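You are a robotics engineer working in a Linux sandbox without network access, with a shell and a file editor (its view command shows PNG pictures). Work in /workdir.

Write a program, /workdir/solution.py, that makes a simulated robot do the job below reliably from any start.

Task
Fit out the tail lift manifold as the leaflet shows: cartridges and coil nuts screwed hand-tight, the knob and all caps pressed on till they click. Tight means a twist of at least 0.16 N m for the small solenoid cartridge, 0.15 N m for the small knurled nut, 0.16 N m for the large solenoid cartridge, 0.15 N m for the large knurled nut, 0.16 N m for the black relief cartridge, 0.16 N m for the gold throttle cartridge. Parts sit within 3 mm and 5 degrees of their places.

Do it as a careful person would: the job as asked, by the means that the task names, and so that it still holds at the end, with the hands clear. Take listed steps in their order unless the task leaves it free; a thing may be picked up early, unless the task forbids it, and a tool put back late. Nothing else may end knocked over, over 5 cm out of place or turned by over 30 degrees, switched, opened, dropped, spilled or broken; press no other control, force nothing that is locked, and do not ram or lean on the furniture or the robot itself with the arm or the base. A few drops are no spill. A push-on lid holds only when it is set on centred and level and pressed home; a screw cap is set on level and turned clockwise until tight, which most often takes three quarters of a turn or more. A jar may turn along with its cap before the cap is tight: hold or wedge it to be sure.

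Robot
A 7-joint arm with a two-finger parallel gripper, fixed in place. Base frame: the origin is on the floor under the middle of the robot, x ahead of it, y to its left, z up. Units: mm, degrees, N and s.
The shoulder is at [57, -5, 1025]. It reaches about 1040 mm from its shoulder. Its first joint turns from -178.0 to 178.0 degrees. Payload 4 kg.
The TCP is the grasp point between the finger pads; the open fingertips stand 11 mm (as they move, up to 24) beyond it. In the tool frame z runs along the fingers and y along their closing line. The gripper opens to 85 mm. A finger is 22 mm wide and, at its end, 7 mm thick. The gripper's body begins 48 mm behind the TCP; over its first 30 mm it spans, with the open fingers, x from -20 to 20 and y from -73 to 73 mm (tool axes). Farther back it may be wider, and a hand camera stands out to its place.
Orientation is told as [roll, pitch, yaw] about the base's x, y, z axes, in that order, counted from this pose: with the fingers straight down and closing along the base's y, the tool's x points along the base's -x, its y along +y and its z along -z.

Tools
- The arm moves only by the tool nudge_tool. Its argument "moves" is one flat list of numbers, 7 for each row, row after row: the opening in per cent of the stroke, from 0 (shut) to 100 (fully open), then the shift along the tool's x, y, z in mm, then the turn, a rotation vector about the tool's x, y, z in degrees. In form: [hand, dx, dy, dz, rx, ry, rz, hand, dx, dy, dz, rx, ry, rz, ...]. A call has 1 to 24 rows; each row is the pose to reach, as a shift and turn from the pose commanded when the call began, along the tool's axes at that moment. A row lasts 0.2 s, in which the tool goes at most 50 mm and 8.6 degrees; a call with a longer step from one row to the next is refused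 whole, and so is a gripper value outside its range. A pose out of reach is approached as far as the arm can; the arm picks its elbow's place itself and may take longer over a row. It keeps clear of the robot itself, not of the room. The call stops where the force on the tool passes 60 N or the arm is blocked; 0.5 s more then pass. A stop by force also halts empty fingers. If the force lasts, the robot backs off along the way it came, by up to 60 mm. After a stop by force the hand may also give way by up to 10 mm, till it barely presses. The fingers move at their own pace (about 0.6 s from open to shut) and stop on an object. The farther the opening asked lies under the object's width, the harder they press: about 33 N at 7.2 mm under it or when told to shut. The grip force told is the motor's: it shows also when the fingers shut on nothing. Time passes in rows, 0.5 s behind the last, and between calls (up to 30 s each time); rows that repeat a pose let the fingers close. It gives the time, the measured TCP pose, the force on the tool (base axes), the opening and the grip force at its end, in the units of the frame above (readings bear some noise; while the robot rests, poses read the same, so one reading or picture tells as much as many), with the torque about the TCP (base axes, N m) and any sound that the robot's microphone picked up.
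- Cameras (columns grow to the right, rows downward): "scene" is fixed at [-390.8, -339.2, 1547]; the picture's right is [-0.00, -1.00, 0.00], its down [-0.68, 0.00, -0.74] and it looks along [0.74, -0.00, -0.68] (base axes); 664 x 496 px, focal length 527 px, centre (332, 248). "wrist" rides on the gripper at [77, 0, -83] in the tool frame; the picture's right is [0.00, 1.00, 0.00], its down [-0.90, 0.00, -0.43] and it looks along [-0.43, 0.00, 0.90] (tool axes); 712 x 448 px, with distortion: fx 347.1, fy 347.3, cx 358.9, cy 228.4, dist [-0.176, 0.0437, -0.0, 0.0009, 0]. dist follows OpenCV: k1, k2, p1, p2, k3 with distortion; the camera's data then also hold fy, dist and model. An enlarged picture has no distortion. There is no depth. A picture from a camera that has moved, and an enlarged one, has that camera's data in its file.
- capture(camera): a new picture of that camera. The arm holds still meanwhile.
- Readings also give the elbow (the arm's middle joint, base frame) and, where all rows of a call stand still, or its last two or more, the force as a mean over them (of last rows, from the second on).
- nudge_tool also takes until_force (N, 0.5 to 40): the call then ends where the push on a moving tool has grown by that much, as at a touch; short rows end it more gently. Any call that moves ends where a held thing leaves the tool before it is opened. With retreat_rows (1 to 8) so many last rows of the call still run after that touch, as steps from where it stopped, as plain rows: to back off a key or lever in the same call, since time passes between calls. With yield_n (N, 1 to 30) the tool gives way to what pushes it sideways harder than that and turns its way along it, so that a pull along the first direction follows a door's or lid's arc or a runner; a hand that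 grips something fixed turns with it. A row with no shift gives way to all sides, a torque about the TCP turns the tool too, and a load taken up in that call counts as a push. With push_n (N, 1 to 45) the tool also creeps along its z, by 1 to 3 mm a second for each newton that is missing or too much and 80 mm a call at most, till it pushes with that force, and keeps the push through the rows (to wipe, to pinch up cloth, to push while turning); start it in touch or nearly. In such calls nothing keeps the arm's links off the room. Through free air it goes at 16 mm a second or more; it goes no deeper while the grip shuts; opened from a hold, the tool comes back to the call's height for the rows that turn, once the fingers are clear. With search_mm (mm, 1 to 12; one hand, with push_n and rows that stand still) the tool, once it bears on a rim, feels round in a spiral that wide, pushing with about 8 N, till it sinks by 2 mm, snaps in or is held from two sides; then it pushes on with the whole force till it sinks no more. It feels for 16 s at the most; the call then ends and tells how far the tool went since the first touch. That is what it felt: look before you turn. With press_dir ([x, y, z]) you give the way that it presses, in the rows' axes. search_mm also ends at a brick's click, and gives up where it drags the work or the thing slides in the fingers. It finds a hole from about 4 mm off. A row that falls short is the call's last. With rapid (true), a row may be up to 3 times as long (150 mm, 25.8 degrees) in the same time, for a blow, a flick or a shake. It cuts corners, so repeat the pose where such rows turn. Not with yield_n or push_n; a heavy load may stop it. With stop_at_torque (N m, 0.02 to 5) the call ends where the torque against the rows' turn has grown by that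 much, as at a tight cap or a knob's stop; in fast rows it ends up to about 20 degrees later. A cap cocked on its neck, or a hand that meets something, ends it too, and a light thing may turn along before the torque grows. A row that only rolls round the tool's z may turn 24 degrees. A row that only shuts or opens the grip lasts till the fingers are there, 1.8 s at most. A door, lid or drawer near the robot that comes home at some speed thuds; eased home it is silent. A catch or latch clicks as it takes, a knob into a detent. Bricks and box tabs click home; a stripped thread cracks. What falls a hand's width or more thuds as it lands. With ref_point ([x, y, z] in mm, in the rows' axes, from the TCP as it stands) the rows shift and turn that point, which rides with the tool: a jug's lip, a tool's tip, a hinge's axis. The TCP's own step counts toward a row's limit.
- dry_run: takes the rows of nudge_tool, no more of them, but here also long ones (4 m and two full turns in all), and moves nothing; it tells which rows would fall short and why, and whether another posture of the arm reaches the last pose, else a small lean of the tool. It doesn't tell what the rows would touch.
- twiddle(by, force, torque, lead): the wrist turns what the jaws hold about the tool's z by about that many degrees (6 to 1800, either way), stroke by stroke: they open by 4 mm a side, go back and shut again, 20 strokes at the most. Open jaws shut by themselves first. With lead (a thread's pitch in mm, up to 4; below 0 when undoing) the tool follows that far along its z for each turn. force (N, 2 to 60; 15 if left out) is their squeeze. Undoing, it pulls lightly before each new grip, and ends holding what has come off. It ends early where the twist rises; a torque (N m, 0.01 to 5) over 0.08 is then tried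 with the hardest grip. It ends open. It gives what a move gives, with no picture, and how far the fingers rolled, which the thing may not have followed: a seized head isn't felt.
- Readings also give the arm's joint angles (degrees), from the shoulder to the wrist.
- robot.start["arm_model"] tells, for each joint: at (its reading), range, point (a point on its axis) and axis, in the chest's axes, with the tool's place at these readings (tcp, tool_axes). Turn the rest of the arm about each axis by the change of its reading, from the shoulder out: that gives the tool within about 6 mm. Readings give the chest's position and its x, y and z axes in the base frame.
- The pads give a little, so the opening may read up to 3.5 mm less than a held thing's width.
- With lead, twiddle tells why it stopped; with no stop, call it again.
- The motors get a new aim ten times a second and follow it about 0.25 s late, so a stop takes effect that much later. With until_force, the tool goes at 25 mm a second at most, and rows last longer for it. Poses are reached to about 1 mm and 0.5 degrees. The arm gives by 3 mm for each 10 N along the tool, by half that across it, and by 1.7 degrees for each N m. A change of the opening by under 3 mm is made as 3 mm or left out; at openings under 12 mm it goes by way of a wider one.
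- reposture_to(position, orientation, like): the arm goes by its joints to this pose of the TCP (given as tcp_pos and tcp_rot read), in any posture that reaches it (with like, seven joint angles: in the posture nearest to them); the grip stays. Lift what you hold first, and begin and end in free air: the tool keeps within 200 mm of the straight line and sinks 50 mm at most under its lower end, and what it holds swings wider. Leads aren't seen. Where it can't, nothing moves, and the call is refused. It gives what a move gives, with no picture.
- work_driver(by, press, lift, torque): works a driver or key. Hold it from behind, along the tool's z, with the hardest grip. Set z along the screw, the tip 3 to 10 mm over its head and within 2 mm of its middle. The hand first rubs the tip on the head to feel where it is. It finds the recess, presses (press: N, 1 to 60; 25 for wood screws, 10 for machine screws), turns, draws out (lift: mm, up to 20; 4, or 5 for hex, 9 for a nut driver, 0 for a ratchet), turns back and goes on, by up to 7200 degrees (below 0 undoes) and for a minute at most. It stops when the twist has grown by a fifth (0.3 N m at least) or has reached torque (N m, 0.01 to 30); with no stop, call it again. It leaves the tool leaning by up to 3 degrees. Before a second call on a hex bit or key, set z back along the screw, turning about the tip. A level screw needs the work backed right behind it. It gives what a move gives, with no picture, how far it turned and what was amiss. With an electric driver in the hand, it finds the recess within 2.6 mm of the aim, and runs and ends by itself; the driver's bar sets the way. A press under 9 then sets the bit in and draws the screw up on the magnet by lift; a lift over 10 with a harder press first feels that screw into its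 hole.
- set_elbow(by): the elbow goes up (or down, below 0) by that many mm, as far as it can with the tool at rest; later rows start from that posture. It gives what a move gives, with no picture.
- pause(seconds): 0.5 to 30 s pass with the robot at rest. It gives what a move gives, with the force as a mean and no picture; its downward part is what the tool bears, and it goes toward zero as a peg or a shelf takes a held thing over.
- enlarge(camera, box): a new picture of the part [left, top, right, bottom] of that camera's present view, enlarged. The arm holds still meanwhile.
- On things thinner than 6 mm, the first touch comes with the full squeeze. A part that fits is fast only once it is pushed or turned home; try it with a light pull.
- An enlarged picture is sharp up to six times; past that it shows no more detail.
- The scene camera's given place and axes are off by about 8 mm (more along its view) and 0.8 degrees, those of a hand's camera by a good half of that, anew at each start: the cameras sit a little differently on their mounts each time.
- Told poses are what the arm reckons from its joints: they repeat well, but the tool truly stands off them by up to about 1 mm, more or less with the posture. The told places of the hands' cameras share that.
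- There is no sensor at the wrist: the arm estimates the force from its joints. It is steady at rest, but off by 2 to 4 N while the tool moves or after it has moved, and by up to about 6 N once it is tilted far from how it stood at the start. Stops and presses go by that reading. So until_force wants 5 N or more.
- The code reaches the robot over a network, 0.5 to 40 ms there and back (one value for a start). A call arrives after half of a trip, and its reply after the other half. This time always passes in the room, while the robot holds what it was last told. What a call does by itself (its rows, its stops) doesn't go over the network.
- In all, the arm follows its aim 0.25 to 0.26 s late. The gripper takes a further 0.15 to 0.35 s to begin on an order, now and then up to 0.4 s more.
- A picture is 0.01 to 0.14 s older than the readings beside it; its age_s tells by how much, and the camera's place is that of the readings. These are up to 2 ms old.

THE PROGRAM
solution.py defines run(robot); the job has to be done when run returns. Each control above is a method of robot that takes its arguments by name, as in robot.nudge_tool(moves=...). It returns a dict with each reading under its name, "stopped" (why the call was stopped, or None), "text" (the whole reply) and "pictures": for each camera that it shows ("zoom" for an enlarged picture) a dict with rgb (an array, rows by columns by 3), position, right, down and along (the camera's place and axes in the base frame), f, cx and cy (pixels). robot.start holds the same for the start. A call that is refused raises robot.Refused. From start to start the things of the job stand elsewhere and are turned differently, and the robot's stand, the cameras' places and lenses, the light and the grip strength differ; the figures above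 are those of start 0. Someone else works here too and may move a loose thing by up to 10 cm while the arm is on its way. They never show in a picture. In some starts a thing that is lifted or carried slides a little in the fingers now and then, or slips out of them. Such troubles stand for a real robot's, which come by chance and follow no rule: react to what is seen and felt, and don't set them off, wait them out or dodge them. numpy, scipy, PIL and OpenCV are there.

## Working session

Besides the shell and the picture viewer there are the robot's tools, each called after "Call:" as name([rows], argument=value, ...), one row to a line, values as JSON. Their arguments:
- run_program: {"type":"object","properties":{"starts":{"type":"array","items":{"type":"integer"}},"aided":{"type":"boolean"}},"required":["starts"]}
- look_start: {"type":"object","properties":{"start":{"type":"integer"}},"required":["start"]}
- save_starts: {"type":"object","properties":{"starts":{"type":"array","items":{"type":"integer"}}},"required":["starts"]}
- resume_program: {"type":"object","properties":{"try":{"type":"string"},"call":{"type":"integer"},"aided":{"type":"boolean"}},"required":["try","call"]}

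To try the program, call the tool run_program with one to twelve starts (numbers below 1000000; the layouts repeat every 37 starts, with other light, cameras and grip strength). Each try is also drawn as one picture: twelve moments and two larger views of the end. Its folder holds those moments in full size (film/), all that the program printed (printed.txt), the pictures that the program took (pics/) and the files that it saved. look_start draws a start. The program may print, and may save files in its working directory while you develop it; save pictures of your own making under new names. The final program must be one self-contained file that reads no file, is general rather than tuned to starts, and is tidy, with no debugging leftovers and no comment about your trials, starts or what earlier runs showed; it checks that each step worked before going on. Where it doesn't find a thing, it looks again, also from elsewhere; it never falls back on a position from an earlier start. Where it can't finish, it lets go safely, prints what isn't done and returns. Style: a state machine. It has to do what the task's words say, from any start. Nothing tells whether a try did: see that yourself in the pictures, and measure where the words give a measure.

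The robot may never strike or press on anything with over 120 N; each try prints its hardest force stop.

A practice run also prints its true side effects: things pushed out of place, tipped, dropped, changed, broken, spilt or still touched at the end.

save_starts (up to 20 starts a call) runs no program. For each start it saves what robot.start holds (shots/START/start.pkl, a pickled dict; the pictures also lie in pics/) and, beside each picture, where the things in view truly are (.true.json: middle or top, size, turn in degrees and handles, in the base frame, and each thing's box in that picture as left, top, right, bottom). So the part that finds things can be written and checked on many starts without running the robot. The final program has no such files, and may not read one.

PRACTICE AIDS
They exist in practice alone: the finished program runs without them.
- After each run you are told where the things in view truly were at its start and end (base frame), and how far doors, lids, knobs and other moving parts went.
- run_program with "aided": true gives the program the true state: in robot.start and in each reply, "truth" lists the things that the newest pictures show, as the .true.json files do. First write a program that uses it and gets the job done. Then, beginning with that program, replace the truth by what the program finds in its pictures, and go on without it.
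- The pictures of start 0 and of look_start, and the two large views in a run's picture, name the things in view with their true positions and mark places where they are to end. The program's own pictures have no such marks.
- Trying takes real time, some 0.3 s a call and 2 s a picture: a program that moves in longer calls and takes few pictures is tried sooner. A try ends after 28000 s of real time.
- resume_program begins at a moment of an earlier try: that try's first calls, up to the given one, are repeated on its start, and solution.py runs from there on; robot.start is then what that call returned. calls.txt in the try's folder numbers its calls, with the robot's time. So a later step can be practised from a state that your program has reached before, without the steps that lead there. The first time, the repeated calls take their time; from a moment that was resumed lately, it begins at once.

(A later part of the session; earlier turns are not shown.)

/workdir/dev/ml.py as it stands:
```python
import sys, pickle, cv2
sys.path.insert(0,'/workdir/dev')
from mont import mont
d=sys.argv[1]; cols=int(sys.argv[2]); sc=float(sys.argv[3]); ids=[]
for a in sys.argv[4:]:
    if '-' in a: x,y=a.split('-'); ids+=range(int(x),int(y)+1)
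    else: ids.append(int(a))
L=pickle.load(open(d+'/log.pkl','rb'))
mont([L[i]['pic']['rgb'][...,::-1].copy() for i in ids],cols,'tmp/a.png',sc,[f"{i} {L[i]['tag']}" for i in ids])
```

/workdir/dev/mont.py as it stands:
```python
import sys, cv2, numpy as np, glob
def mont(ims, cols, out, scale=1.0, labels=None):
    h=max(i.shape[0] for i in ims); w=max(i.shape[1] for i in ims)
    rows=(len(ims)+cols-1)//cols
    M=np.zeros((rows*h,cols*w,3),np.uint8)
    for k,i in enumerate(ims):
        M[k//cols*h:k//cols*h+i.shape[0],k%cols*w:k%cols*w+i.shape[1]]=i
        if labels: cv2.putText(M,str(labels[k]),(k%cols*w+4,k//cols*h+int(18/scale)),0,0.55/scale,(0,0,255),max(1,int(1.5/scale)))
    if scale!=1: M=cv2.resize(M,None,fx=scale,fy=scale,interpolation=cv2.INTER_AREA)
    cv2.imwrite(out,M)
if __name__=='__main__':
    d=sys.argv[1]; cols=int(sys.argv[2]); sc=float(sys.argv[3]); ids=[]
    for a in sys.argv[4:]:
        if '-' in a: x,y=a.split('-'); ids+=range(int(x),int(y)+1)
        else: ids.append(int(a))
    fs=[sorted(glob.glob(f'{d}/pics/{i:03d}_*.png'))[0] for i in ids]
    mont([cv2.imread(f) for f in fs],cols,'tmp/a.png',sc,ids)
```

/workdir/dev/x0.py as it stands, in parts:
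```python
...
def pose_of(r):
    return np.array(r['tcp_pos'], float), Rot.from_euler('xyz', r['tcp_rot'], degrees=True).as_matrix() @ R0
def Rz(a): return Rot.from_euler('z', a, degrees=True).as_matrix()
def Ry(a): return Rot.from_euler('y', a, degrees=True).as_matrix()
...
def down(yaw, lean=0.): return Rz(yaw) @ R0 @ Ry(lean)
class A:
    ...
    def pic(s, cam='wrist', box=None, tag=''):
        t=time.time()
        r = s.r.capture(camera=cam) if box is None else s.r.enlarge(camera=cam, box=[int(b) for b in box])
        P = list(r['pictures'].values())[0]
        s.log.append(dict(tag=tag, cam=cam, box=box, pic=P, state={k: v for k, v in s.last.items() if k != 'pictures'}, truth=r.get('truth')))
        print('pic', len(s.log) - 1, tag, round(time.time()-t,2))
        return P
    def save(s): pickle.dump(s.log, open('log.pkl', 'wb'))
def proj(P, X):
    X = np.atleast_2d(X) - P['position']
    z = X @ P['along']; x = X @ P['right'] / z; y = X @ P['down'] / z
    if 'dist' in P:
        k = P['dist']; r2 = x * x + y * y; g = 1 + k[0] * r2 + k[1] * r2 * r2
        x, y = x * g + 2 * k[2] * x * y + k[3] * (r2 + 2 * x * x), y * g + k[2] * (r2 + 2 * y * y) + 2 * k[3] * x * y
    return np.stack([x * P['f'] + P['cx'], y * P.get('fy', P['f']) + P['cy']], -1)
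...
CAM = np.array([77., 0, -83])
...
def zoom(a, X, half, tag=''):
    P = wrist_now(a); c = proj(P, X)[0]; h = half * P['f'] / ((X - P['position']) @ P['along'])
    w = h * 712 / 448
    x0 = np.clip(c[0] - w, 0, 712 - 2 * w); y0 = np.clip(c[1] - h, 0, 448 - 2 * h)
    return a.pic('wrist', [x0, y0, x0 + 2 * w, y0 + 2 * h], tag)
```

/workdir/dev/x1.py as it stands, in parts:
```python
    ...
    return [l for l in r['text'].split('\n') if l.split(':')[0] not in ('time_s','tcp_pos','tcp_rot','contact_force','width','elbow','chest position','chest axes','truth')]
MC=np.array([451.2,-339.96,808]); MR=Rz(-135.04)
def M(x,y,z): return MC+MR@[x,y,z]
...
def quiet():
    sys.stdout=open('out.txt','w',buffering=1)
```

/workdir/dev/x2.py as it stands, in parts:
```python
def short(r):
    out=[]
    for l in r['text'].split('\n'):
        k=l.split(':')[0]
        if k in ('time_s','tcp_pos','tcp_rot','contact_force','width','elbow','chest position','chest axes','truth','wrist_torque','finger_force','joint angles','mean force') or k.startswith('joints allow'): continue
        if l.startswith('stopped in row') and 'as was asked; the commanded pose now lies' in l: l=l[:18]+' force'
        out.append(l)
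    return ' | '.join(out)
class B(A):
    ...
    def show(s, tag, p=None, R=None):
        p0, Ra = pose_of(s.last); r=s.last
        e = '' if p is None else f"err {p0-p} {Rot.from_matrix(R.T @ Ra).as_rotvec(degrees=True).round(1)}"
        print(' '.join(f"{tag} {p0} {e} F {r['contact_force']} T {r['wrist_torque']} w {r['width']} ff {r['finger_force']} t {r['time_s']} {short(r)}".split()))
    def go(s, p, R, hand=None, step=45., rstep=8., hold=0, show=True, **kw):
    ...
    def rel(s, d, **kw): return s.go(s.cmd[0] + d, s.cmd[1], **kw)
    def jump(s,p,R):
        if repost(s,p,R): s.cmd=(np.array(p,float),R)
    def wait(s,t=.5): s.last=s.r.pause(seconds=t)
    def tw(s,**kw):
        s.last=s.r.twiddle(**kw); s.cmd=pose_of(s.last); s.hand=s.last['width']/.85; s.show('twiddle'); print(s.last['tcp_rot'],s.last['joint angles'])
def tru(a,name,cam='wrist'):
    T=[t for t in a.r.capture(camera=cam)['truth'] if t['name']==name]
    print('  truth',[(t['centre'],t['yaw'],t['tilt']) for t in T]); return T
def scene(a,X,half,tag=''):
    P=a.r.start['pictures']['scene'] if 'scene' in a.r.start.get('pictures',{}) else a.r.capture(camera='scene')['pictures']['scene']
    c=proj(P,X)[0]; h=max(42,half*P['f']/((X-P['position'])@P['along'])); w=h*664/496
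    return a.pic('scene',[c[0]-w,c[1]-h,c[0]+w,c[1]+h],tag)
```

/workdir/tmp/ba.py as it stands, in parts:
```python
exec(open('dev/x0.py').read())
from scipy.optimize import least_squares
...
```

View /workdir/tmp/a.png

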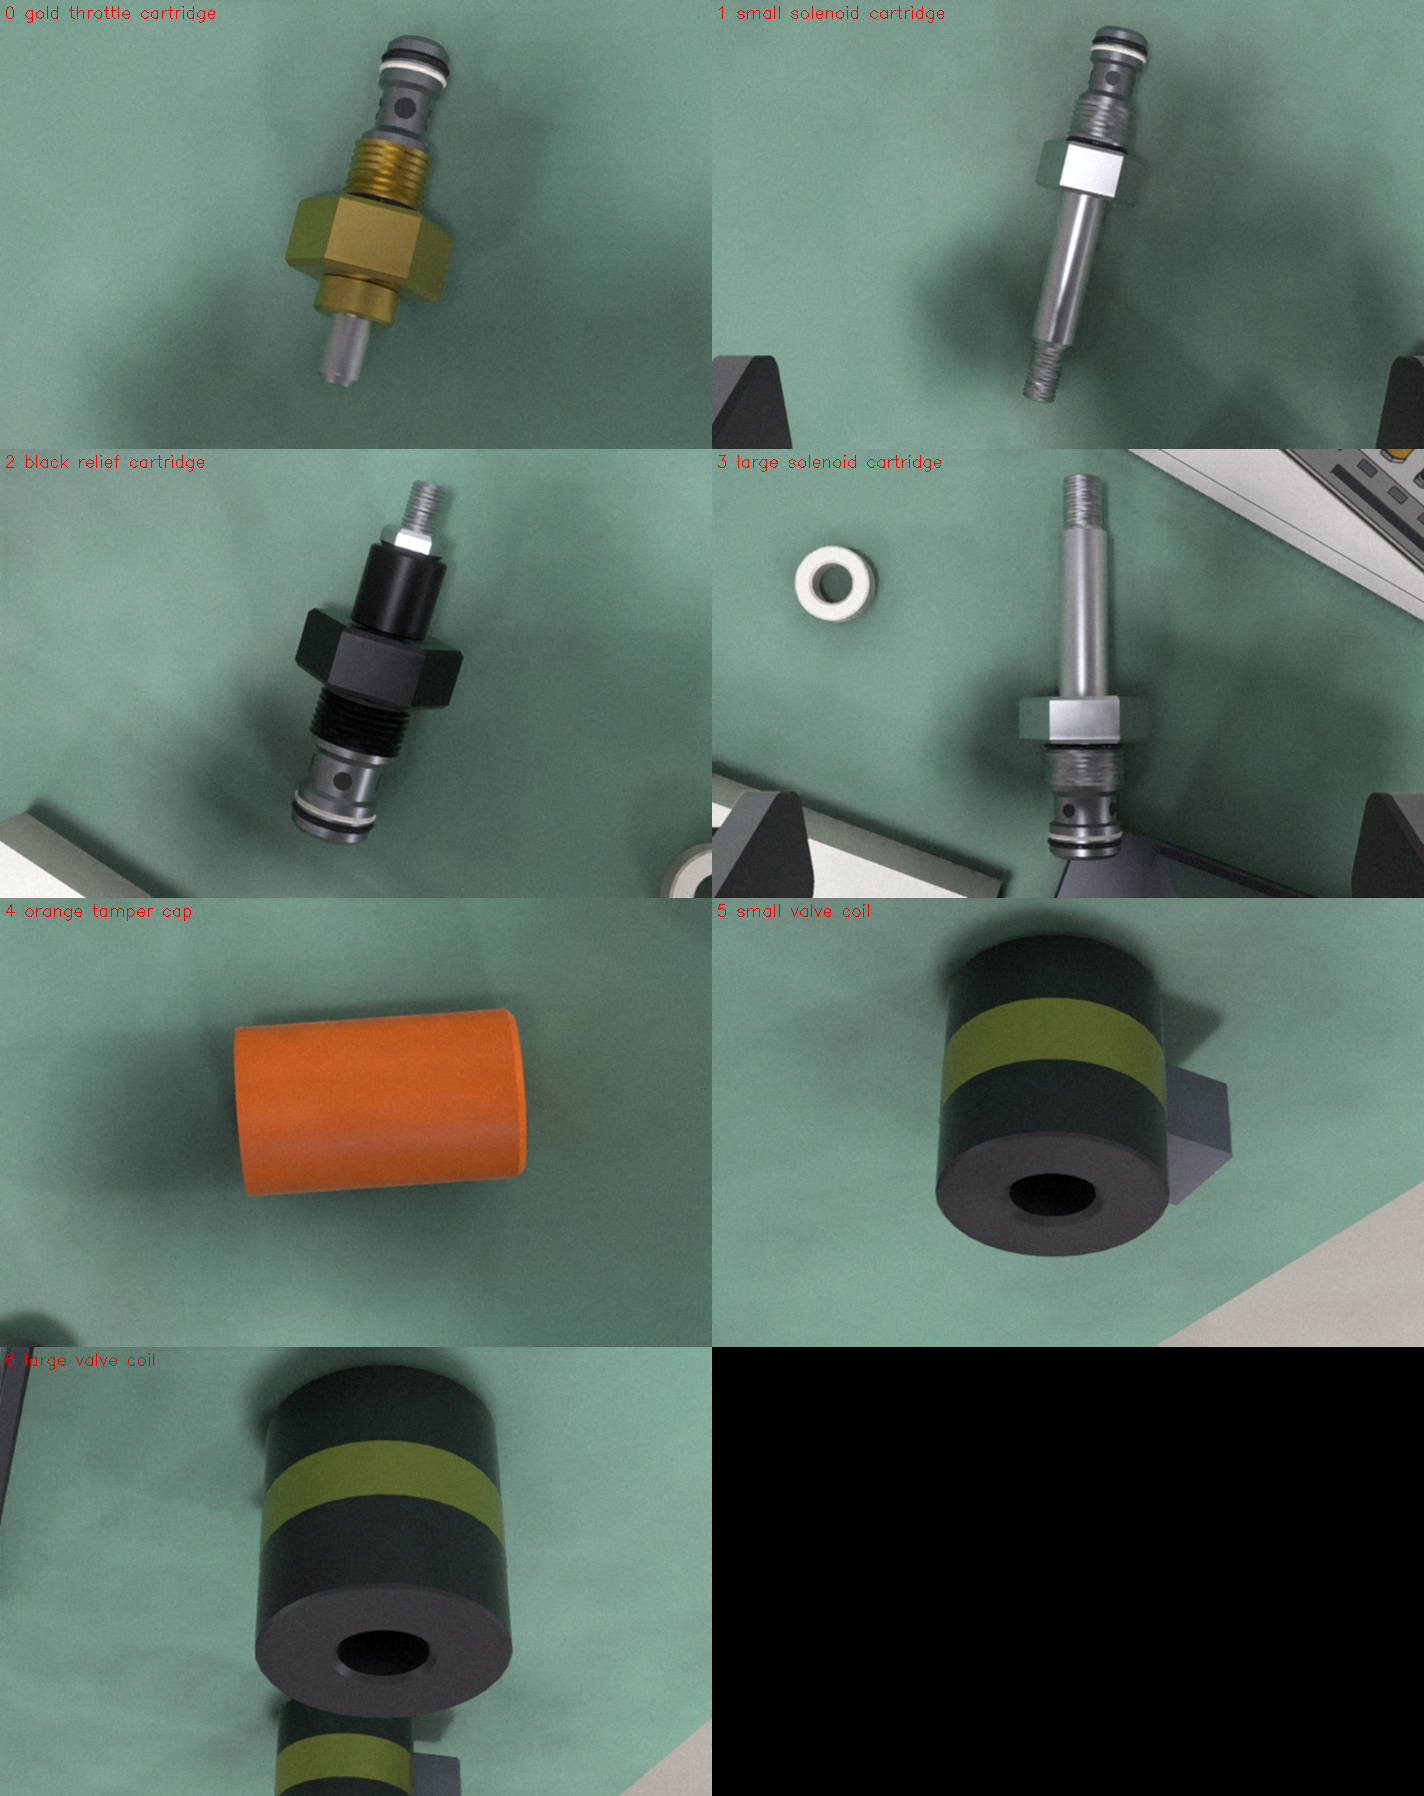

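```bash
cd /workdir; cat > tmp/ortho.py <<'EOF'
exec(open('dev/x0.py').read())
L=pickle.load(open('runs/007_start0/log.pkl','rb'))
def cor(P,c):
    Q=dict(P); M=np.stack([P['right'],P['down'],P['along']],1); Q['position']=P['position']+M@c[:3]
    M=M@Rot.from_rotvec(c[3:6],degrees=True).as_matrix(); Q['right'],Q['down'],Q['along']=M.T; return Q
c=np.array([-1.85,2.01,-1.04,-.18,-.21,-.01])
ims=[]; S=12
for i,(X,yaw,tilt,Ln) in enumerate([([771,91,753],-97,79,70),([857,-36,753.5],-106,90,112),([797,-149,757],62,80,84),([666,-283,757.3],60,93,122)]):
    P=cor(L[i]['pic'],c); az=np.radians(yaw-90); t=np.radians(tilt)
    a=np.array([np.cos(az)*np.sin(t),np.sin(az)*np.sin(t),np.cos(t)]); b=np.cross([0,0,1],a); b/=np.linalg.norm(b)
    s,r=np.meshgrid(np.arange(-5,127,1/S),np.arange(-22,22,1/S))
    if i in (0,2): s,r=np.meshgrid(np.arange(-5,127,1/S),np.arange(-19,19,1/S))
    uv=proj(P,(np.array(X)+(s[...,None]-Ln/2)*a-r[...,None]*b).reshape(-1,3)).reshape(*s.shape,2).astype(np.float32)
    im=cv2.remap(P['rgb'][...,::-1].copy(),uv[...,0],uv[...,1],cv2.INTER_CUBIC); im=(255*(im/255.)**.7).astype(np.uint8)
    o=im.copy()
    for k in range(0,127,5):
        cv2.line(o,((k+5)*S,0),((k+5)*S,999),(0,0,255),1); cv2.putText(im,str(k),((k+5)*S+2,12),0,.45,(0,0,0),1)
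    h=im.shape[0]//2
    for k in range(-20,21,5): cv2.line(o,(0,h+k*S),(9999,h+k*S),(0,0,255),1)
    ims.append(cv2.addWeighted(im,.7,o,.3,0))
cv2.imwrite('tmp/a.png',np.vstack(ims))
EOF
python3 tmp/ortho.py
```

```text
(no output)
```

View /workdir/tmp/a.png

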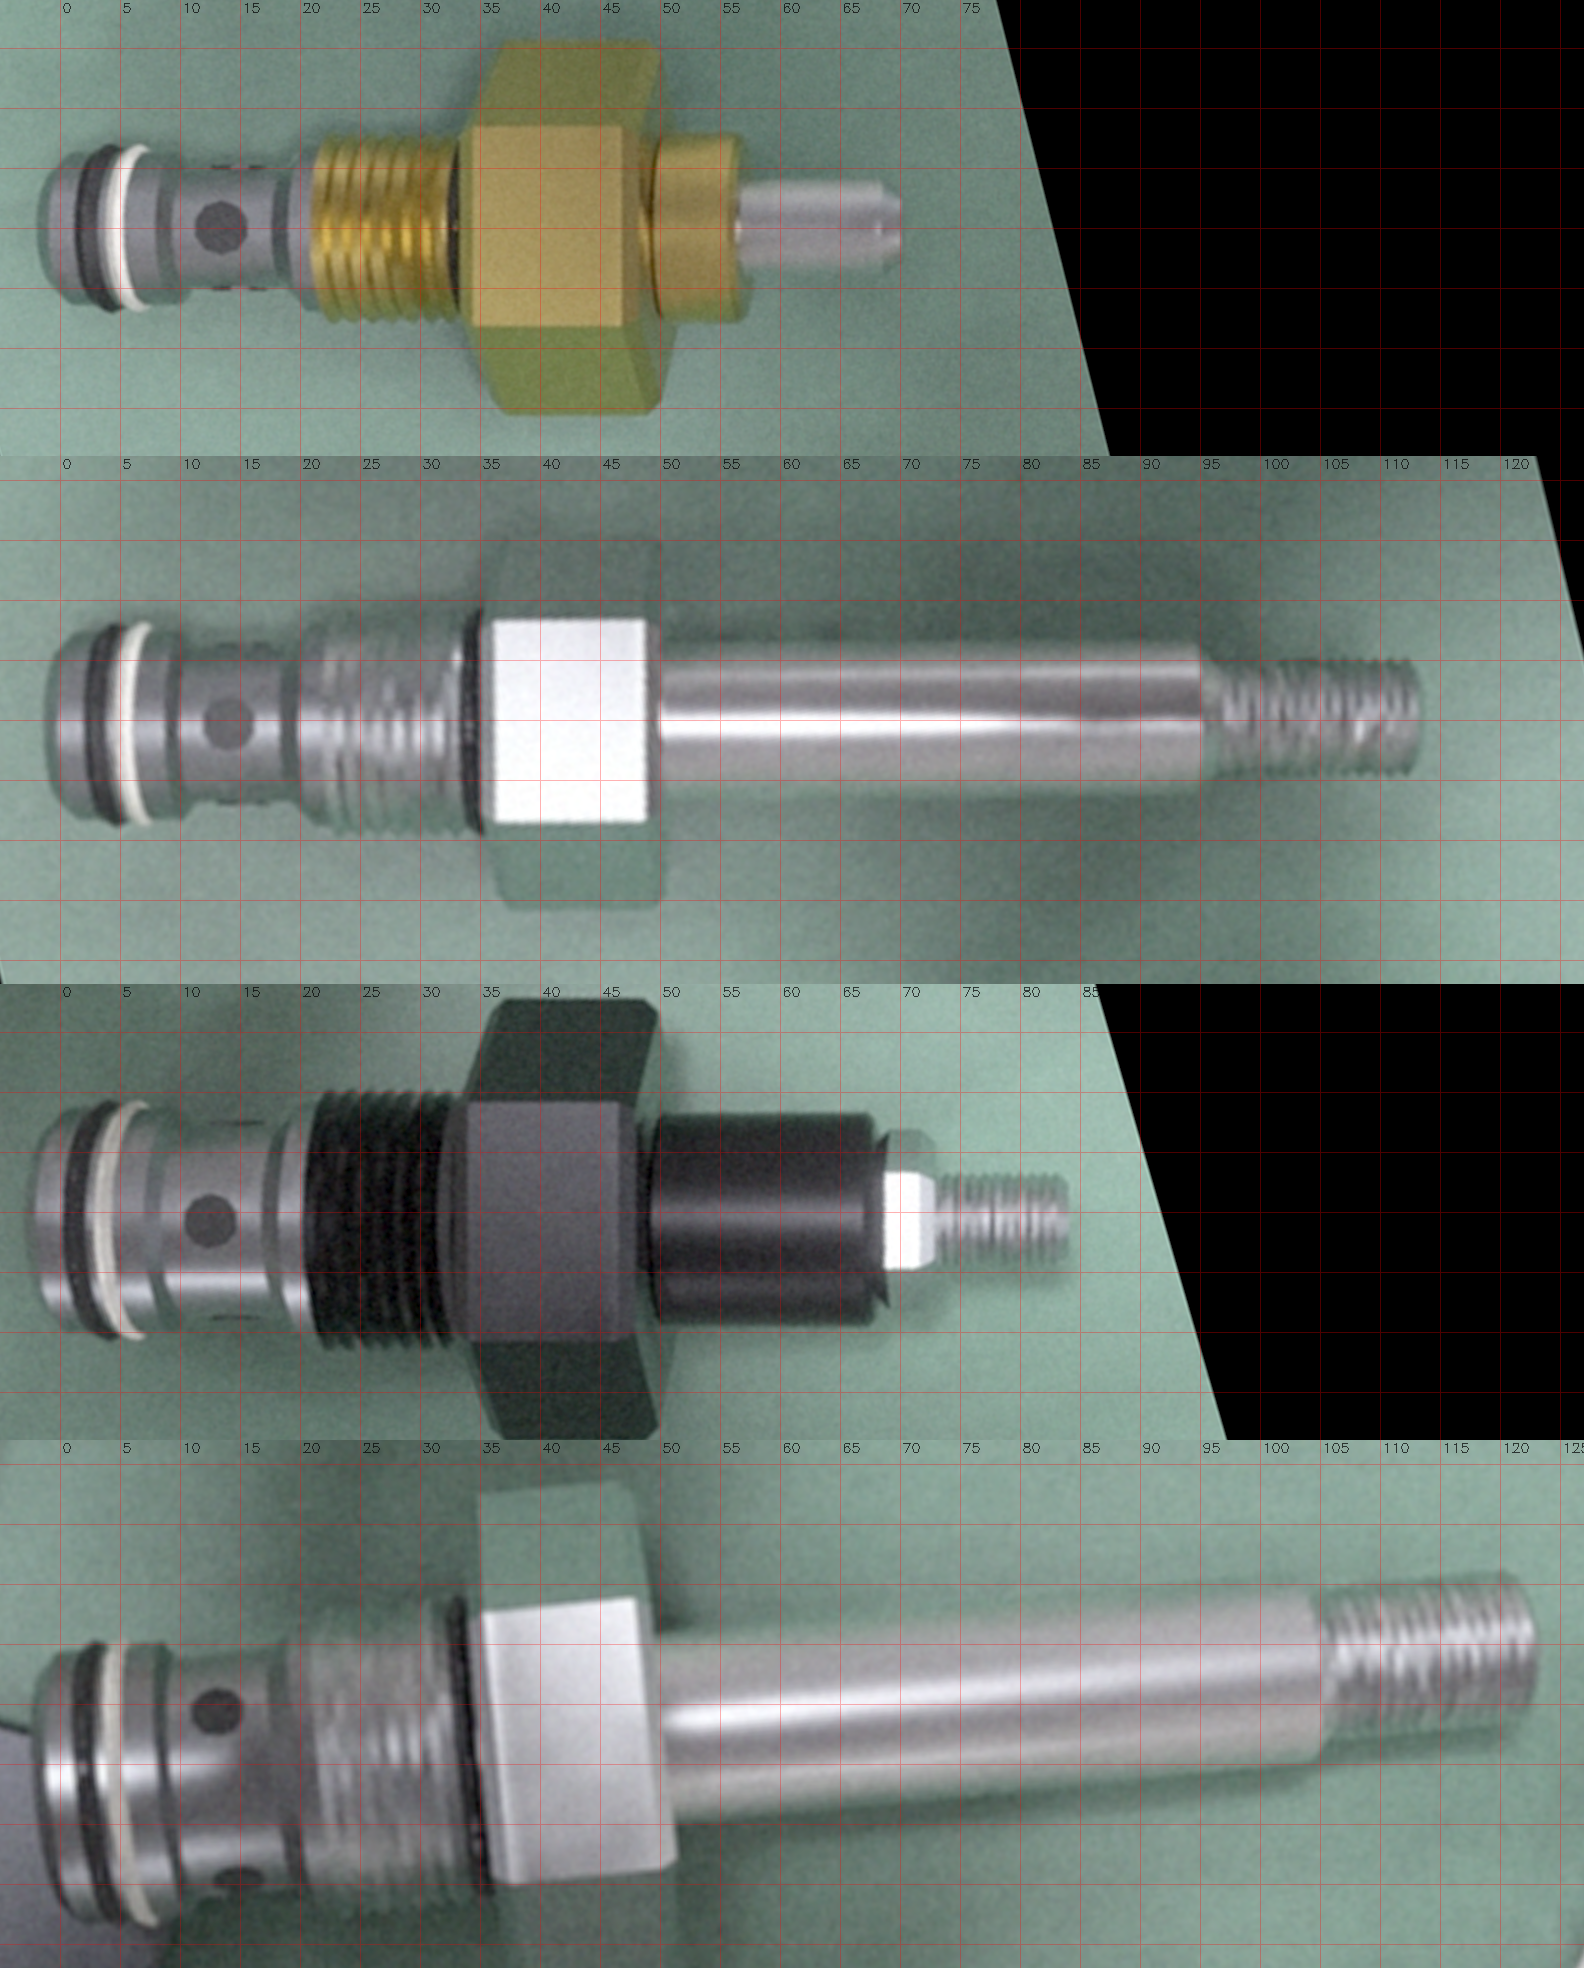

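```bash
cd /workdir; cat > dev/x3.py <<'EOF'
def tip(w): return 24.4-57.15*(1-np.sqrt(1-((w/2-6)/57.15)**2))
def cart(a,name,X,az,tilt,L,W,hole,yaw,sgrip=43):
    ax=Rz(az)@Ry(tilt)@[0,0,1]; H=np.array(X)+ax*(sgrip-L/2); R=down(az,tilt-45); off=tip(W)-4
    p=H-R[:,2]*off
    a.go(p-R[:,2]*70,R,hand=(W+16)/.85); a.go(p,R,step=15,hold=2); a.go(p,R,hand=0); a.wait(); a.show('grip')
    a.go(p+[0,0,80],R,hold=1); zoom(a,H+[0,0,80]-ax*10,50,'lifted'); tru(a,name)
    R=down(yaw,-45); N=M(hole,25.4,0)+[0,0,sgrip]-R[:,2]*off
    a.go(N+[0,0,110],R); a.go(N+[0,0,15],R,hold=2); a.wait(); a.pic(tag='over'); zoom(a,M(hole,25.4,25),45,'over'); tru(a,name); scene(a,M(hole,25.4,45),90,'over'); print(a.last['joint angles'])
    a.go(N+[0,0,-36],R,step=3,until_force=8); tru(a,name)
    a.rel([0,0,0],hand=(W+12)/.85); a.wait(); tru(a,name); zoom(a,M(hole,25.4,15),45,'in')
    a.rel(-R[:,2]*70); a.rel([0,0,60])
EOF
cat dev/x0.py dev/x1.py dev/x2.py dev/x3.py > solution.py; cat >> solution.py <<'EOF'
def run(robot):
    quiet(); a=B(robot)
    a.jump([450,0,1000],down(180))
    n='gold throttle cartridge'
    cart(a,n,[771,91,753],173,79,70,31,105,45)
    R=down(135); a.go(M(105,25.4,140),R,hand=55); a.wait(); zoom(a,M(105,25.4,15),40,'standing'); z=tru(a,n)[0]['centre'][2]-808
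    a.go(M(105,25.4,z+3+tip(30)),R,hold=1)
    for k in range(5):
        a.tw(by=720,force=20,torque=.25,lead=1.5); tru(a,n)
        if a.last['stopped'] or 'tight' in a.last['text']: break
    a.rel([0,0,0],hand=55); a.rel([0,0,80]); a.wait(); zoom(a,M(105,25.4,15),40,'done'); tru(a,n)
    n='small solenoid cartridge'
    cart(a,n,[857,-36,753.5],164,90,112,31,-105,-135)
    R=down(135); a.go(M(-105,25.4,160),R,hand=35); a.wait(); zoom(a,M(-105,25.4,45),60,'standing'); z=tru(a,n)[0]['centre'][2]-808
    a.go(M(-105,25.4,z+15+tip(13)),R,hold=1)
    for k in range(5):
        a.tw(by=720,force=20,torque=.25,lead=1.5); tru(a,n)
        if a.last['stopped'] or 'tight' in a.last['text']: break
    a.rel([0,0,0],hand=35); a.rel([0,0,80]); a.wait(); zoom(a,M(-105,25.4,45),60,'done'); tru(a,n)
    a.save()
EOF
```

```text
(no output)
```

Call:
run_program(starts=[0], aided=true)

```text
start 0: the program ran to its end; ended at 272 s after 73 calls; force stops 0; side effects: none; picture: runs/008_start0/film.png
truly, at the start (base frame, mm): small coil spacer middle [725.0, -218.0, 744.0], turned -17.0 degrees; small valve coil middle [474.0, -79.0, 760.0], turned 51.0 degrees; large coil spacer middle [259.0, -325.0, 744.0], turned -66.0 degrees; large valve coil middle [424.0, -181.0, 765.0], turned -57.0 degrees; small solenoid cartridge middle [857.0, -36.0, 753.0], turned -106.0 degrees; small knurled nut middle [330.0, -227.0, 747.0], turned -56.0 degrees; large solenoid cartridge middle [666.0, -283.0, 757.0], turned 60.0 degrees; large knurled nut middle [619.0, -62.0, 747.0], turned -69.0 degrees; black relief cartridge middle [797.0, -149.0, 757.0], turned 62.0 degrees; gold throttle cartridge middle [771.0, 91.0, 753.0], turned -97.0 degrees; orange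 tamper cap middle [186.0, -514.0, 752.0], turned -162.0 degrees; green throttle knob middle [346.0, -655.0, 749.0], turned -138.0 degrees; red port cap middle [151.0, -335.0, 748.0], turned -37.0 degrees; yellow port cap middle [406.0, -501.0, 748.0], turned -112.0 degrees; yellow port cap middle [236.0, -547.0, 748.0], turned -109.0 degrees; black port cap middle [228.0, -458.0, 748.0], turned -33.0 degrees
truly, at the end (base frame, mm): small coil spacer middle [725.0, -218.0, 744.0], turned -17.0 degrees; small valve coil middle [474.0, -79.0, 760.0], turned 51.0 degrees; large coil spacer middle [259.0, -325.0, 744.0], turned -66.0 degrees; large valve coil middle [424.0, -181.0, 765.0], turned -57.0 degrees; small solenoid cartridge middle [545.0, -284.0, 828.0], turned -35.0 degrees; small knurled nut middle [330.0, -227.0, 747.0], turned -56.0 degrees; large solenoid cartridge middle [666.0, -283.0, 757.0], turned 60.0 degrees; large knurled nut middle [619.0, -62.0, 747.0], turned -69.0 degrees; black relief cartridge middle [797.0, -149.0, 757.0], turned 62.0 degrees; gold throttle cartridge middle [397.0, -432.0, 807.0], turned 140.0 degrees; orange tamper cap middle [186.0, -514.0, 752.0], turned -162.0 degrees; green throttle knob middle [346.0, -655.0, 749.0], turned -138.0 degrees; red port cap middle [151.0, -335.0, 748.0], turned -37.0 degrees; yellow port cap middle [406.0, -501.0, 748.0], turned -112.0 degrees; yellow port cap middle [236.0, -547.0, 748.0], turned -109.0 degrees; black port cap middle [228.0, -458.0, 748.0], turned -33.0 degrees
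```

```bash
cd /workdir; cat runs/008_start0/out.txt | tr -s ' ' | sed '/^go.*t [0-9.]*$/s/ F \[.* t / t /' | cut -c1-500 | grep -v '^pic\|chest'; python3 dev/ml.py runs/008_start0 4 .7 0-13
```

```text
repost [ 450 0 1000] err [ 0. -0.2 -0.1] [-0.2 -0.1 -0.1] like [-0. 14. -0. 99. 0. 67. 0.] got [-1.2, 14.0, -1.4, 99.2, 0.6, 66.9, -0.3] None 8.0
go [712.8 98.3 828.7] err [-0.67 0.24 -0.11] [0.1 0. 0. ] t 10.7
go [752.6 92.8 770.7] err [ 0.28 -0.49 -0.08] [ 0.2 -0. -0.1] t 12.6
go [752.6 93. 771. ] err [ 0.28 -0.29 0.22] [ 0.2 -0. 0. ] t 14.5
grip [752.6 92.9 771. ] F [-0.6, 2.4, 1.4] T [-0.31, 0.22, -0.12] w 31.2 ff 32.6 t 15.5
go [752.1 93.3 850.3] err [-0.22 0.01 -0.48] [ 0.1 -0.1 0. ] t 17.0
 truth [([771.0, 92.0, 832.0], -97.0, 79)]
go [ 384.2 -442.1 974.9] err [-0.85 -0.17 0.04] [-0.1 0.1 0.1] t 21.7
go [ 385.2 -441.6 879.5] err [ 0.15 0.33 -0.36] [-0.1 0.1 0.1] t 23.6
 truth [([395.0, -432.0, 856.0], 135.0, 1)]
[-72.7, 56.1, 3.0, 64.5, -40.2, 87.2, -47.8]
go [ 386.7 -442.2 835.2] err [ 1.65 -0.27 6.34] [ 0.3 -0.1 -0.1] F [3.0, -0.5, 2.7] T [-0.32, 0.49, 0.0] w 31.2 ff 33.0 t 28.8 stopped in row 17: force
 truth [([397.0, -432.0, 812.0], 135.0, 0)]
go [ 385.3 -441.6 834.8] err [-1.4 0.6 -0.4] [-0.2 0. 0.1] t 30.6
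 truth [([397.0, -432.0, 812.0], 135.0, 0)]
go [ 350. -477.6 884.5] err [-1.7 -0.4 -0.2] [-0.2 0. 0.1] t 33.0
go [ 351.1 -476.9 945. ] err [-0.6 0.3 0.3] [-0.1 0.1 0.1] t 34.4
go [ 393.6 -432. 947.3] err [-1.25 0.13 -0.7 ] [-0.1 -0.4 0.1] t 37.9
 truth [([397.0, -432.0, 812.0], 135.0, 0)]
go [ 392.9 -431.7 838. ] err [-1.95 0.43 -0.69] [-0.1 -0.4 0.2] t 40.6
twiddle [ 396.5 -433.2 836.2] F [-0.5, -0.1, 1.3] T [0.0, 0.1, -0.15] w 41.2 ff 0.0 t 89.8 fingers rolled: 720.0 | strokes: 5
[0.7, 0.2, -45.2] [-26.7, 51.6, 49.4, 82.3, -41.5, 65.6, -142.2]
 truth [([397.0, -432.0, 809.0], 135.0, 0)]
twiddle [ 396.3 -432.9 835.4] F [-0.3, 0.9, 0.4] T [-0.13, 0.1, -0.04] w 41.2 ff 0.0 t 129.7 fingers rolled: 342.0 | strokes: 4 | stopped: the twist at the wrist rose to the torque asked for
[0.2, -0.9, 20.0] [-33.5, 47.3, 35.0, 82.6, -30.3, 59.7, -84.6]
 truth [([397.0, -432.0, 807.0], 140.0, 0)]
go [ 396.4 -432.9 835.4] err [0.1 0. 0. ] [0. 0. 0.] t 131.2
go [ 395.8 -432.7 915.9] err [-0.5 0.2 0.5] [ 0.1 0. -0. ] t 132.5
 truth [([397.0, -432.0, 807.0], 140.0, 0)]
go [809.6 -22.9 816.7] err [ 1.01 -0.78 -0.16] [-0.3 0.1 0.2] t 138.2
go [857.1 -37.2 766.5] err [ 0.93 -1.44 -0.86] [-0.3 -0. 0.1] t 140.1
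go [857.2 -36.9 766.8] err [ 1.03 -1.14 -0.56] [-0.3 0.1 0.1] t 141.8
grip [857.2 -36.9 766.8] F [-0.8, 2.4, 1.4] T [-0.39, 0.32, -0.3] w 31.2 ff 33.7 t 142.8
go [857.6 -36.9 847.6] err [ 1.43 -1.14 0.24] [-0.2 -0. 0.1] t 144.3
 truth [([857.0, -36.0, 834.0], -106.0, 90)]
go [ 553.6 -274.9 974.2] err [ 0.35 -0.96 -0.66] [ 0.2 0.1 -0. ] t 148.2
go [ 553.1 -274.5 879.3] err [-0.15 -0.56 -0.56] [ 0.2 0.2 -0. ] t 150.1
 truth [([545.0, -282.0, 878.0], -45.0, 0)]
[-13.3, 62.1, -7.0, 51.3, 40.8, 96.9, 47.1]
go [ 553.4 -275.7 834. ] err [ 0.15 -1.76 5.14] [ 0. -0.1 0.2] F [0.7, -2.3, 1.2] T [0.04, -0.05, -0.03] w 31.2 ff 33.3 t 155.4 stopped in row 17: force
 truth [([545.0, -284.0, 833.0], -45.0, 0)]
go [ 553.9 -274.3 833.5] err [ 0.5 1.4 -0.5] [0. 0. 0.] t 156.9
 truth [([545.0, -284.0, 833.0], -45.0, 0)]
go [ 588.6 -238.7 883.1] err [ 0.2 2. -0.4] [-0. 0.1 0. ] t 159.2
go [ 588.6 -239.5 943.8] err [0.2 1.2 0.3] [-0. 0.1 0. ] t 160.5
go [ 543.7 -283.1 968.5] err [0.25 0.64 0.5 ] [ 0. -0.3 -0. ] t 164.0
 truth [([545.0, -284.0, 833.0], -45.0, 0)]
go [ 543.6 -282.1 871.5] err [ 0.15 1.64 -0.9 ] [-0. -0.4 -0.1] t 166.8
twiddle [ 545.1 -284.5 869.7] F [0.2, 1.3, 0.8] T [-0.26, -0.03, -0.13] w 20.0 ff 0.1 t 215.6 fingers rolled: 720.0 | strokes: 5
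[0.2, -0.5, -45.3] [-5.3, 49.8, 49.6, 78.0, -38.7, 69.1, -167.2]
 truth [([545.0, -284.0, 830.0], -45.0, 0)]
twiddle [ 546.2 -283.6 868.4] F [-0.1, 0.5, -0.7] T [-0.1, 0.04, -0.1] w 20.0 ff 0.0 t 268.5 fingers rolled: 436.0 | strokes: 5 | stopped: it turns too hard, or the strokes slip, at about 0.21 N m
[-0.2, -0.7, 26.3] [-12.3, 45.9, 34.6, 77.5, -27.5, 64.4, -103.2]
 truth [([545.0, -284.0, 828.0], -35.0, 0)]
go [ 546.3 -283.6 868.4] err [0.1 0. 0. ] [0. 0. 0.] t 270.0
go [ 546.1 -283.3 949. ] err [-0.1 0.3 0.6] [0. 0. 0.] t 271.3
 truth [([545.0, -284.0, 828.0], -35.0, 0)]
```

View /workdir/tmp/a.png

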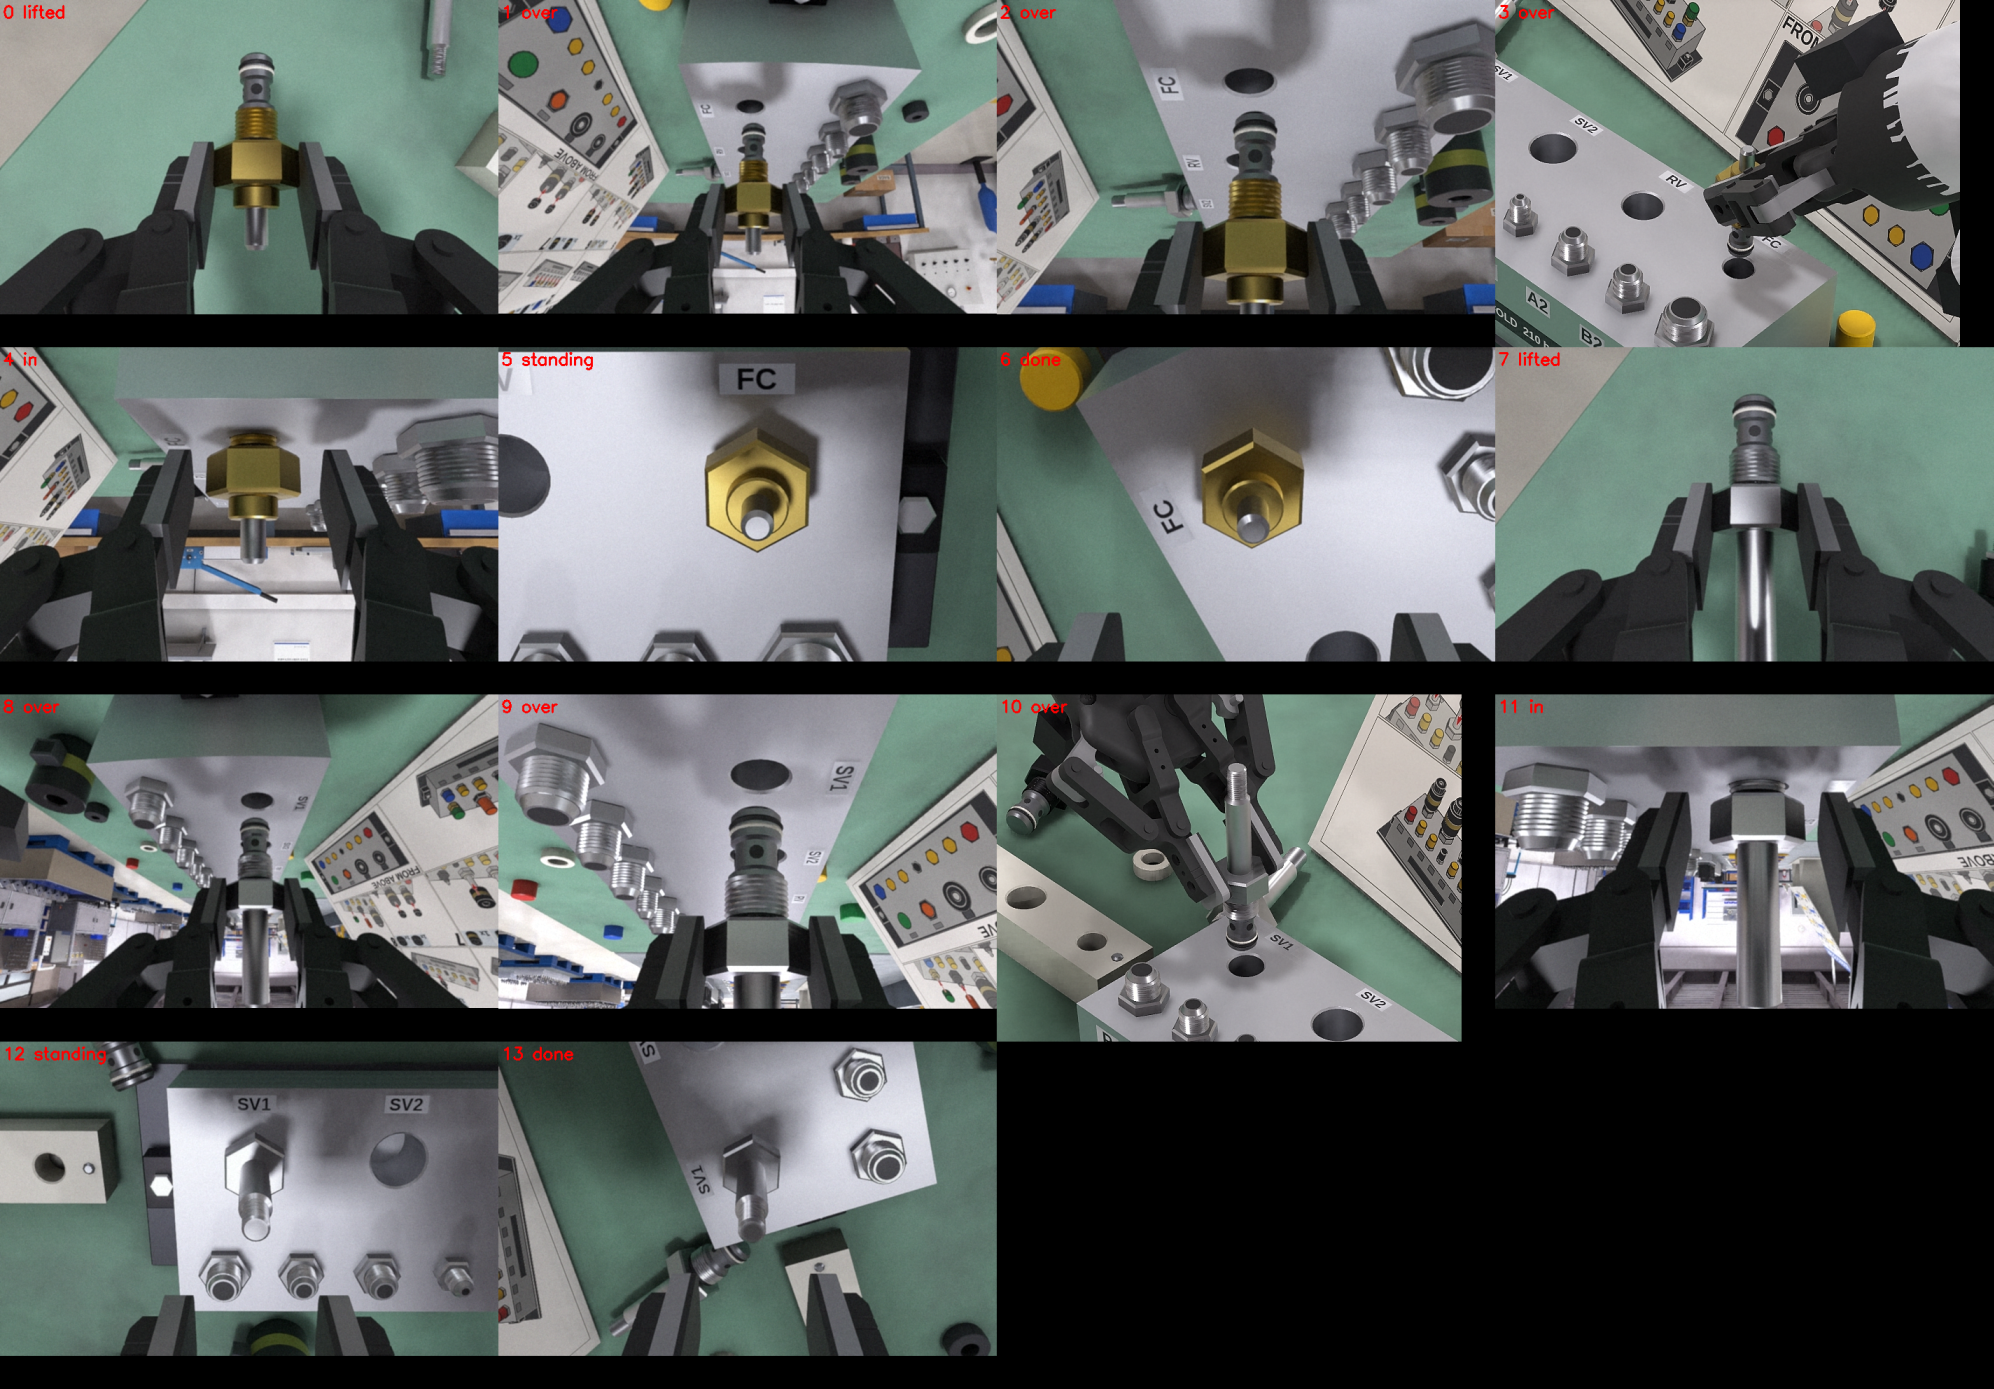

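```bash
cd /workdir; sed -i 's/MC=np.array(\[451.2,-339.96,808\])/MC=np.array([453.0,-340.2,808])/' dev/x1.py; cat >> dev/x3.py <<'EOF'
def pick(a,X,yaw,W,zt,lean=0):
    R=down(yaw,lean); p=np.array([X[0],X[1],zt])-R[:,2]*tip(W)
    a.go([p[0],p[1],a.cmd[0][2]] if p[0]<700 else p+[0,0,110],R,hand=(W+16)/.85,show=False); a.go(p+[0,0,50],R,show=False); a.go(p,R,step=15,hold=2,show=False); a.go(p,R,hand=0,show=False); a.wait(); a.show('grip'); a.go(p+[0,0,90],R,show=False)
def put(a,X,yaw,W,zt,lean=0,**kw):
    R=down(yaw,lean); p=np.array([X[0],X[1],zt])-R[:,2]*tip(W)
    a.go(p+[0,0,90],R,show=False); a.go(p+[0,0,10],R,show=False); a.go(p,R,step=3,until_force=6);  a.rel([0,0,0],hand=(W+14)/.85,show=False); a.rel([0,0,90],show=False)
def screw(a,n,hole,zt,W,yaw=205):
    R=down(yaw); a.go(M(hole,25.4,170),R,hand=(W+16)/.85,show=False); a.go(M(hole,25.4,zt+tip(W)+15),R,show=False); a.go(M(hole,25.4,zt+tip(W)),R,step=3,until_force=6)
    for k in range(3):
        a.tw(by=1440,force=20,torque=.25,lead=1.5); tru(a,n)
        if 'stopped' in short(a.last): break
    a.rel([0,0,0],hand=(W+16)/.85,show=False); a.rel([0,0,90],show=False)
EOF
cat dev/x0.py dev/x1.py dev/x2.py dev/x3.py > solution.py; cat >> solution.py <<'EOF'
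def run(robot):
    quiet(); a=B(robot); a.hand=50
    class S: pass
    import copy
    global wrist_now
    def wrist_now(a):
        P=dict(f=347.1,cx=358.9,cy=228.4,dist=[-0.176,0.0437,0,0.0009,0]); p, R = pose_of(a.last)
        P['position'] = p + R @ CAM; P['right'] = R[:, 1]; P['along'] = R @ Ry(-25.5) @ [0, 0, 1.]; P['down'] = np.cross(P['along'], P['right']); return P
    if 'tcp_pos' not in robot.start: a.wait()
    a.go(a.cmd[0],down(120),hand=50)
    # palm depth
    a.go(M(-105,25.4,50),down(120)); a.go(M(-105,25.4,10),down(120),step=2,until_force=6); a.go(M(-105,25.4,160),down(120))
    n='black relief cartridge'
    pick(a,[797,-149],62+0,37,750,0) if False else None
    R=down(152,25); H=np.array([797,-149,757.2]); p=H-R[:,2]*(tip(37)-4)
    a.go(p+[0,0,100],R,hand=62); a.go(p,R,step=15,hold=2); a.go(p,R,hand=0); a.wait(); a.go(p+[0,0,60],R)
    R=down(332,25); H=np.array([560,-110,757.2]); p=H-R[:,2]*(tip(37)-4)
    a.go([560,-110,860],down(240,25)); a.go(p+[0,0,60],R); a.go(p+[0,0,8],R); a.go(p-[0,0,3],R,step=2,until_force=6); a.rel([0,0,0],hand=62); a.rel([0,0,90]); a.go([560,-110,880],down(240,25)); a.go([500,-110,880],down(152,25))
    t=tru(a,n,'scene')[0]
    cart(a,n,t['centre'],t['yaw']-90,t['tilt'],84,37,35,45)
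    screw(a,n,35,8,35)
    n='small coil spacer'
    pick(a,[725,-218],162,25,741.5)
    R=down(135); a.go([640,-250,930],down(150)); a.go(M(-105,25.4,125),R,hold=2); a.wait(); zoom(a,M(-105,25.4,90),40,'spacer'); a.go(M(-105,25.4,14+1.5+tip(25)-2),R,step=4,until_force=6); tru(a,n)
    a.rel([0,0,0],hand=45); a.rel([0,0,110]); tru(a,n)
    n='small valve coil'
    pick(a,[474,-79],101,37,760); a.go([474,-79,980],down(190)); R=down(275); a.go(M(-105,25.4,140),R,hold=2); a.wait(); zoom(a,M(-105,25.4,90),50,'coil')
    a.go(M(-105,25.4,23+20+tip(37)-2),R,step=4,until_force=6); tru(a,n)
    a.rel([0,0,0],hand=60); a.rel([0,0,100]); tru(a,n); a.go(a.cmd[0],down(170))
    n='small knurled nut'
    pick(a,[330,-227],140,28,743); a.go([330,-227,950],down(170)); R=down(205); a.go(M(-105,25.4,125),R,hold=2); a.wait(); zoom(a,M(-105,25.4,90),40,'nut')
    a.go(M(-105,25.4,63+3+tip(28)-2),R,step=2,until_force=6); tru(a,n)
    for k in range(3):
        a.tw(by=1440,force=20,torque=.25,lead=1.5); tru(a,n); tru(a,'small valve coil')
        if 'stopped' in short(a.last): break
    a.rel([0,0,0],hand=55); a.rel([0,0,90]); a.go(a.cmd[0],down(135)); zoom(a,M(-105,25.4,60),50,'nut done')
    n='green throttle knob'
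    a.go([380,-500,950],down(120)); pick(a,[346,-655],115,30,744); R=down(135); a.go([360,-560,900],R); a.go(M(105,25.4,85),R,hold=2); a.wait(); zoom(a,M(105,25.4,45),40,'knob')
    a.go(M(105,25.4,30),R,step=2,until_force=8); tru(a,n); a.go(M(105,25.4,30),R,step=1,until_force=20); tru(a,n)
    a.rel([0,0,0],hand=55); a.rel([0,0,60]); tru(a,n); a.go(M(105,25.4,75),R,hand=0); a.go(M(105,25.4,40),R,step=2,until_force=35); tru(a,n); a.rel([0,0,60])
    n='orange tamper cap'
    R=down(198,45); H=np.array([186,-514,752.]); p=H-R[:,2]*(tip(24)-3)
    a.go(p+[0,0,150],R,hand=48); a.go(p-R[:,2]*50,R); a.go(p,R,step=10,hold=2); a.go(p,R,hand=0); a.wait(); a.show('grip'); a.go(p+[0,0,150],R); zoom(a,H+[0,0,150],40,'orange')
    R=down(45,-45); N=M(35,25.4,48+19.5)-R[:,2]*(tip(24)-3); a.go(N+[0,0,60],R); a.go(N+[0,0,10],R,hold=2); a.wait(); zoom(a,M(35,25.4,55),50,'orange'); tru(a,n)
    a.go(N-[0,0,40],R,step=2,until_force=8); tru(a,n)
    a.rel([0,0,0],hand=48); a.rel(-R[:,2]*60); a.rel([0,0,40]); tru(a,n); R=down(135)
    a.go(M(35,25.4,130),R,hand=0); a.go(M(35,25.4,95),R); a.go(M(35,25.4,60),R,step=2,until_force=35); tru(a,n); a.rel([0,0,80]); scene(a,M(0,25,30),120,'end')
    a.save()
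EOF
sed -i "s/A.__init__(s, robot); s.cmd = pose_of(robot.start); s.hand=.*/A.__init__(s, robot); s.last=robot.pause(seconds=.5); s.cmd = pose_of(s.last)/" solution.py dev/x2.py
```

```text
(no output)
```

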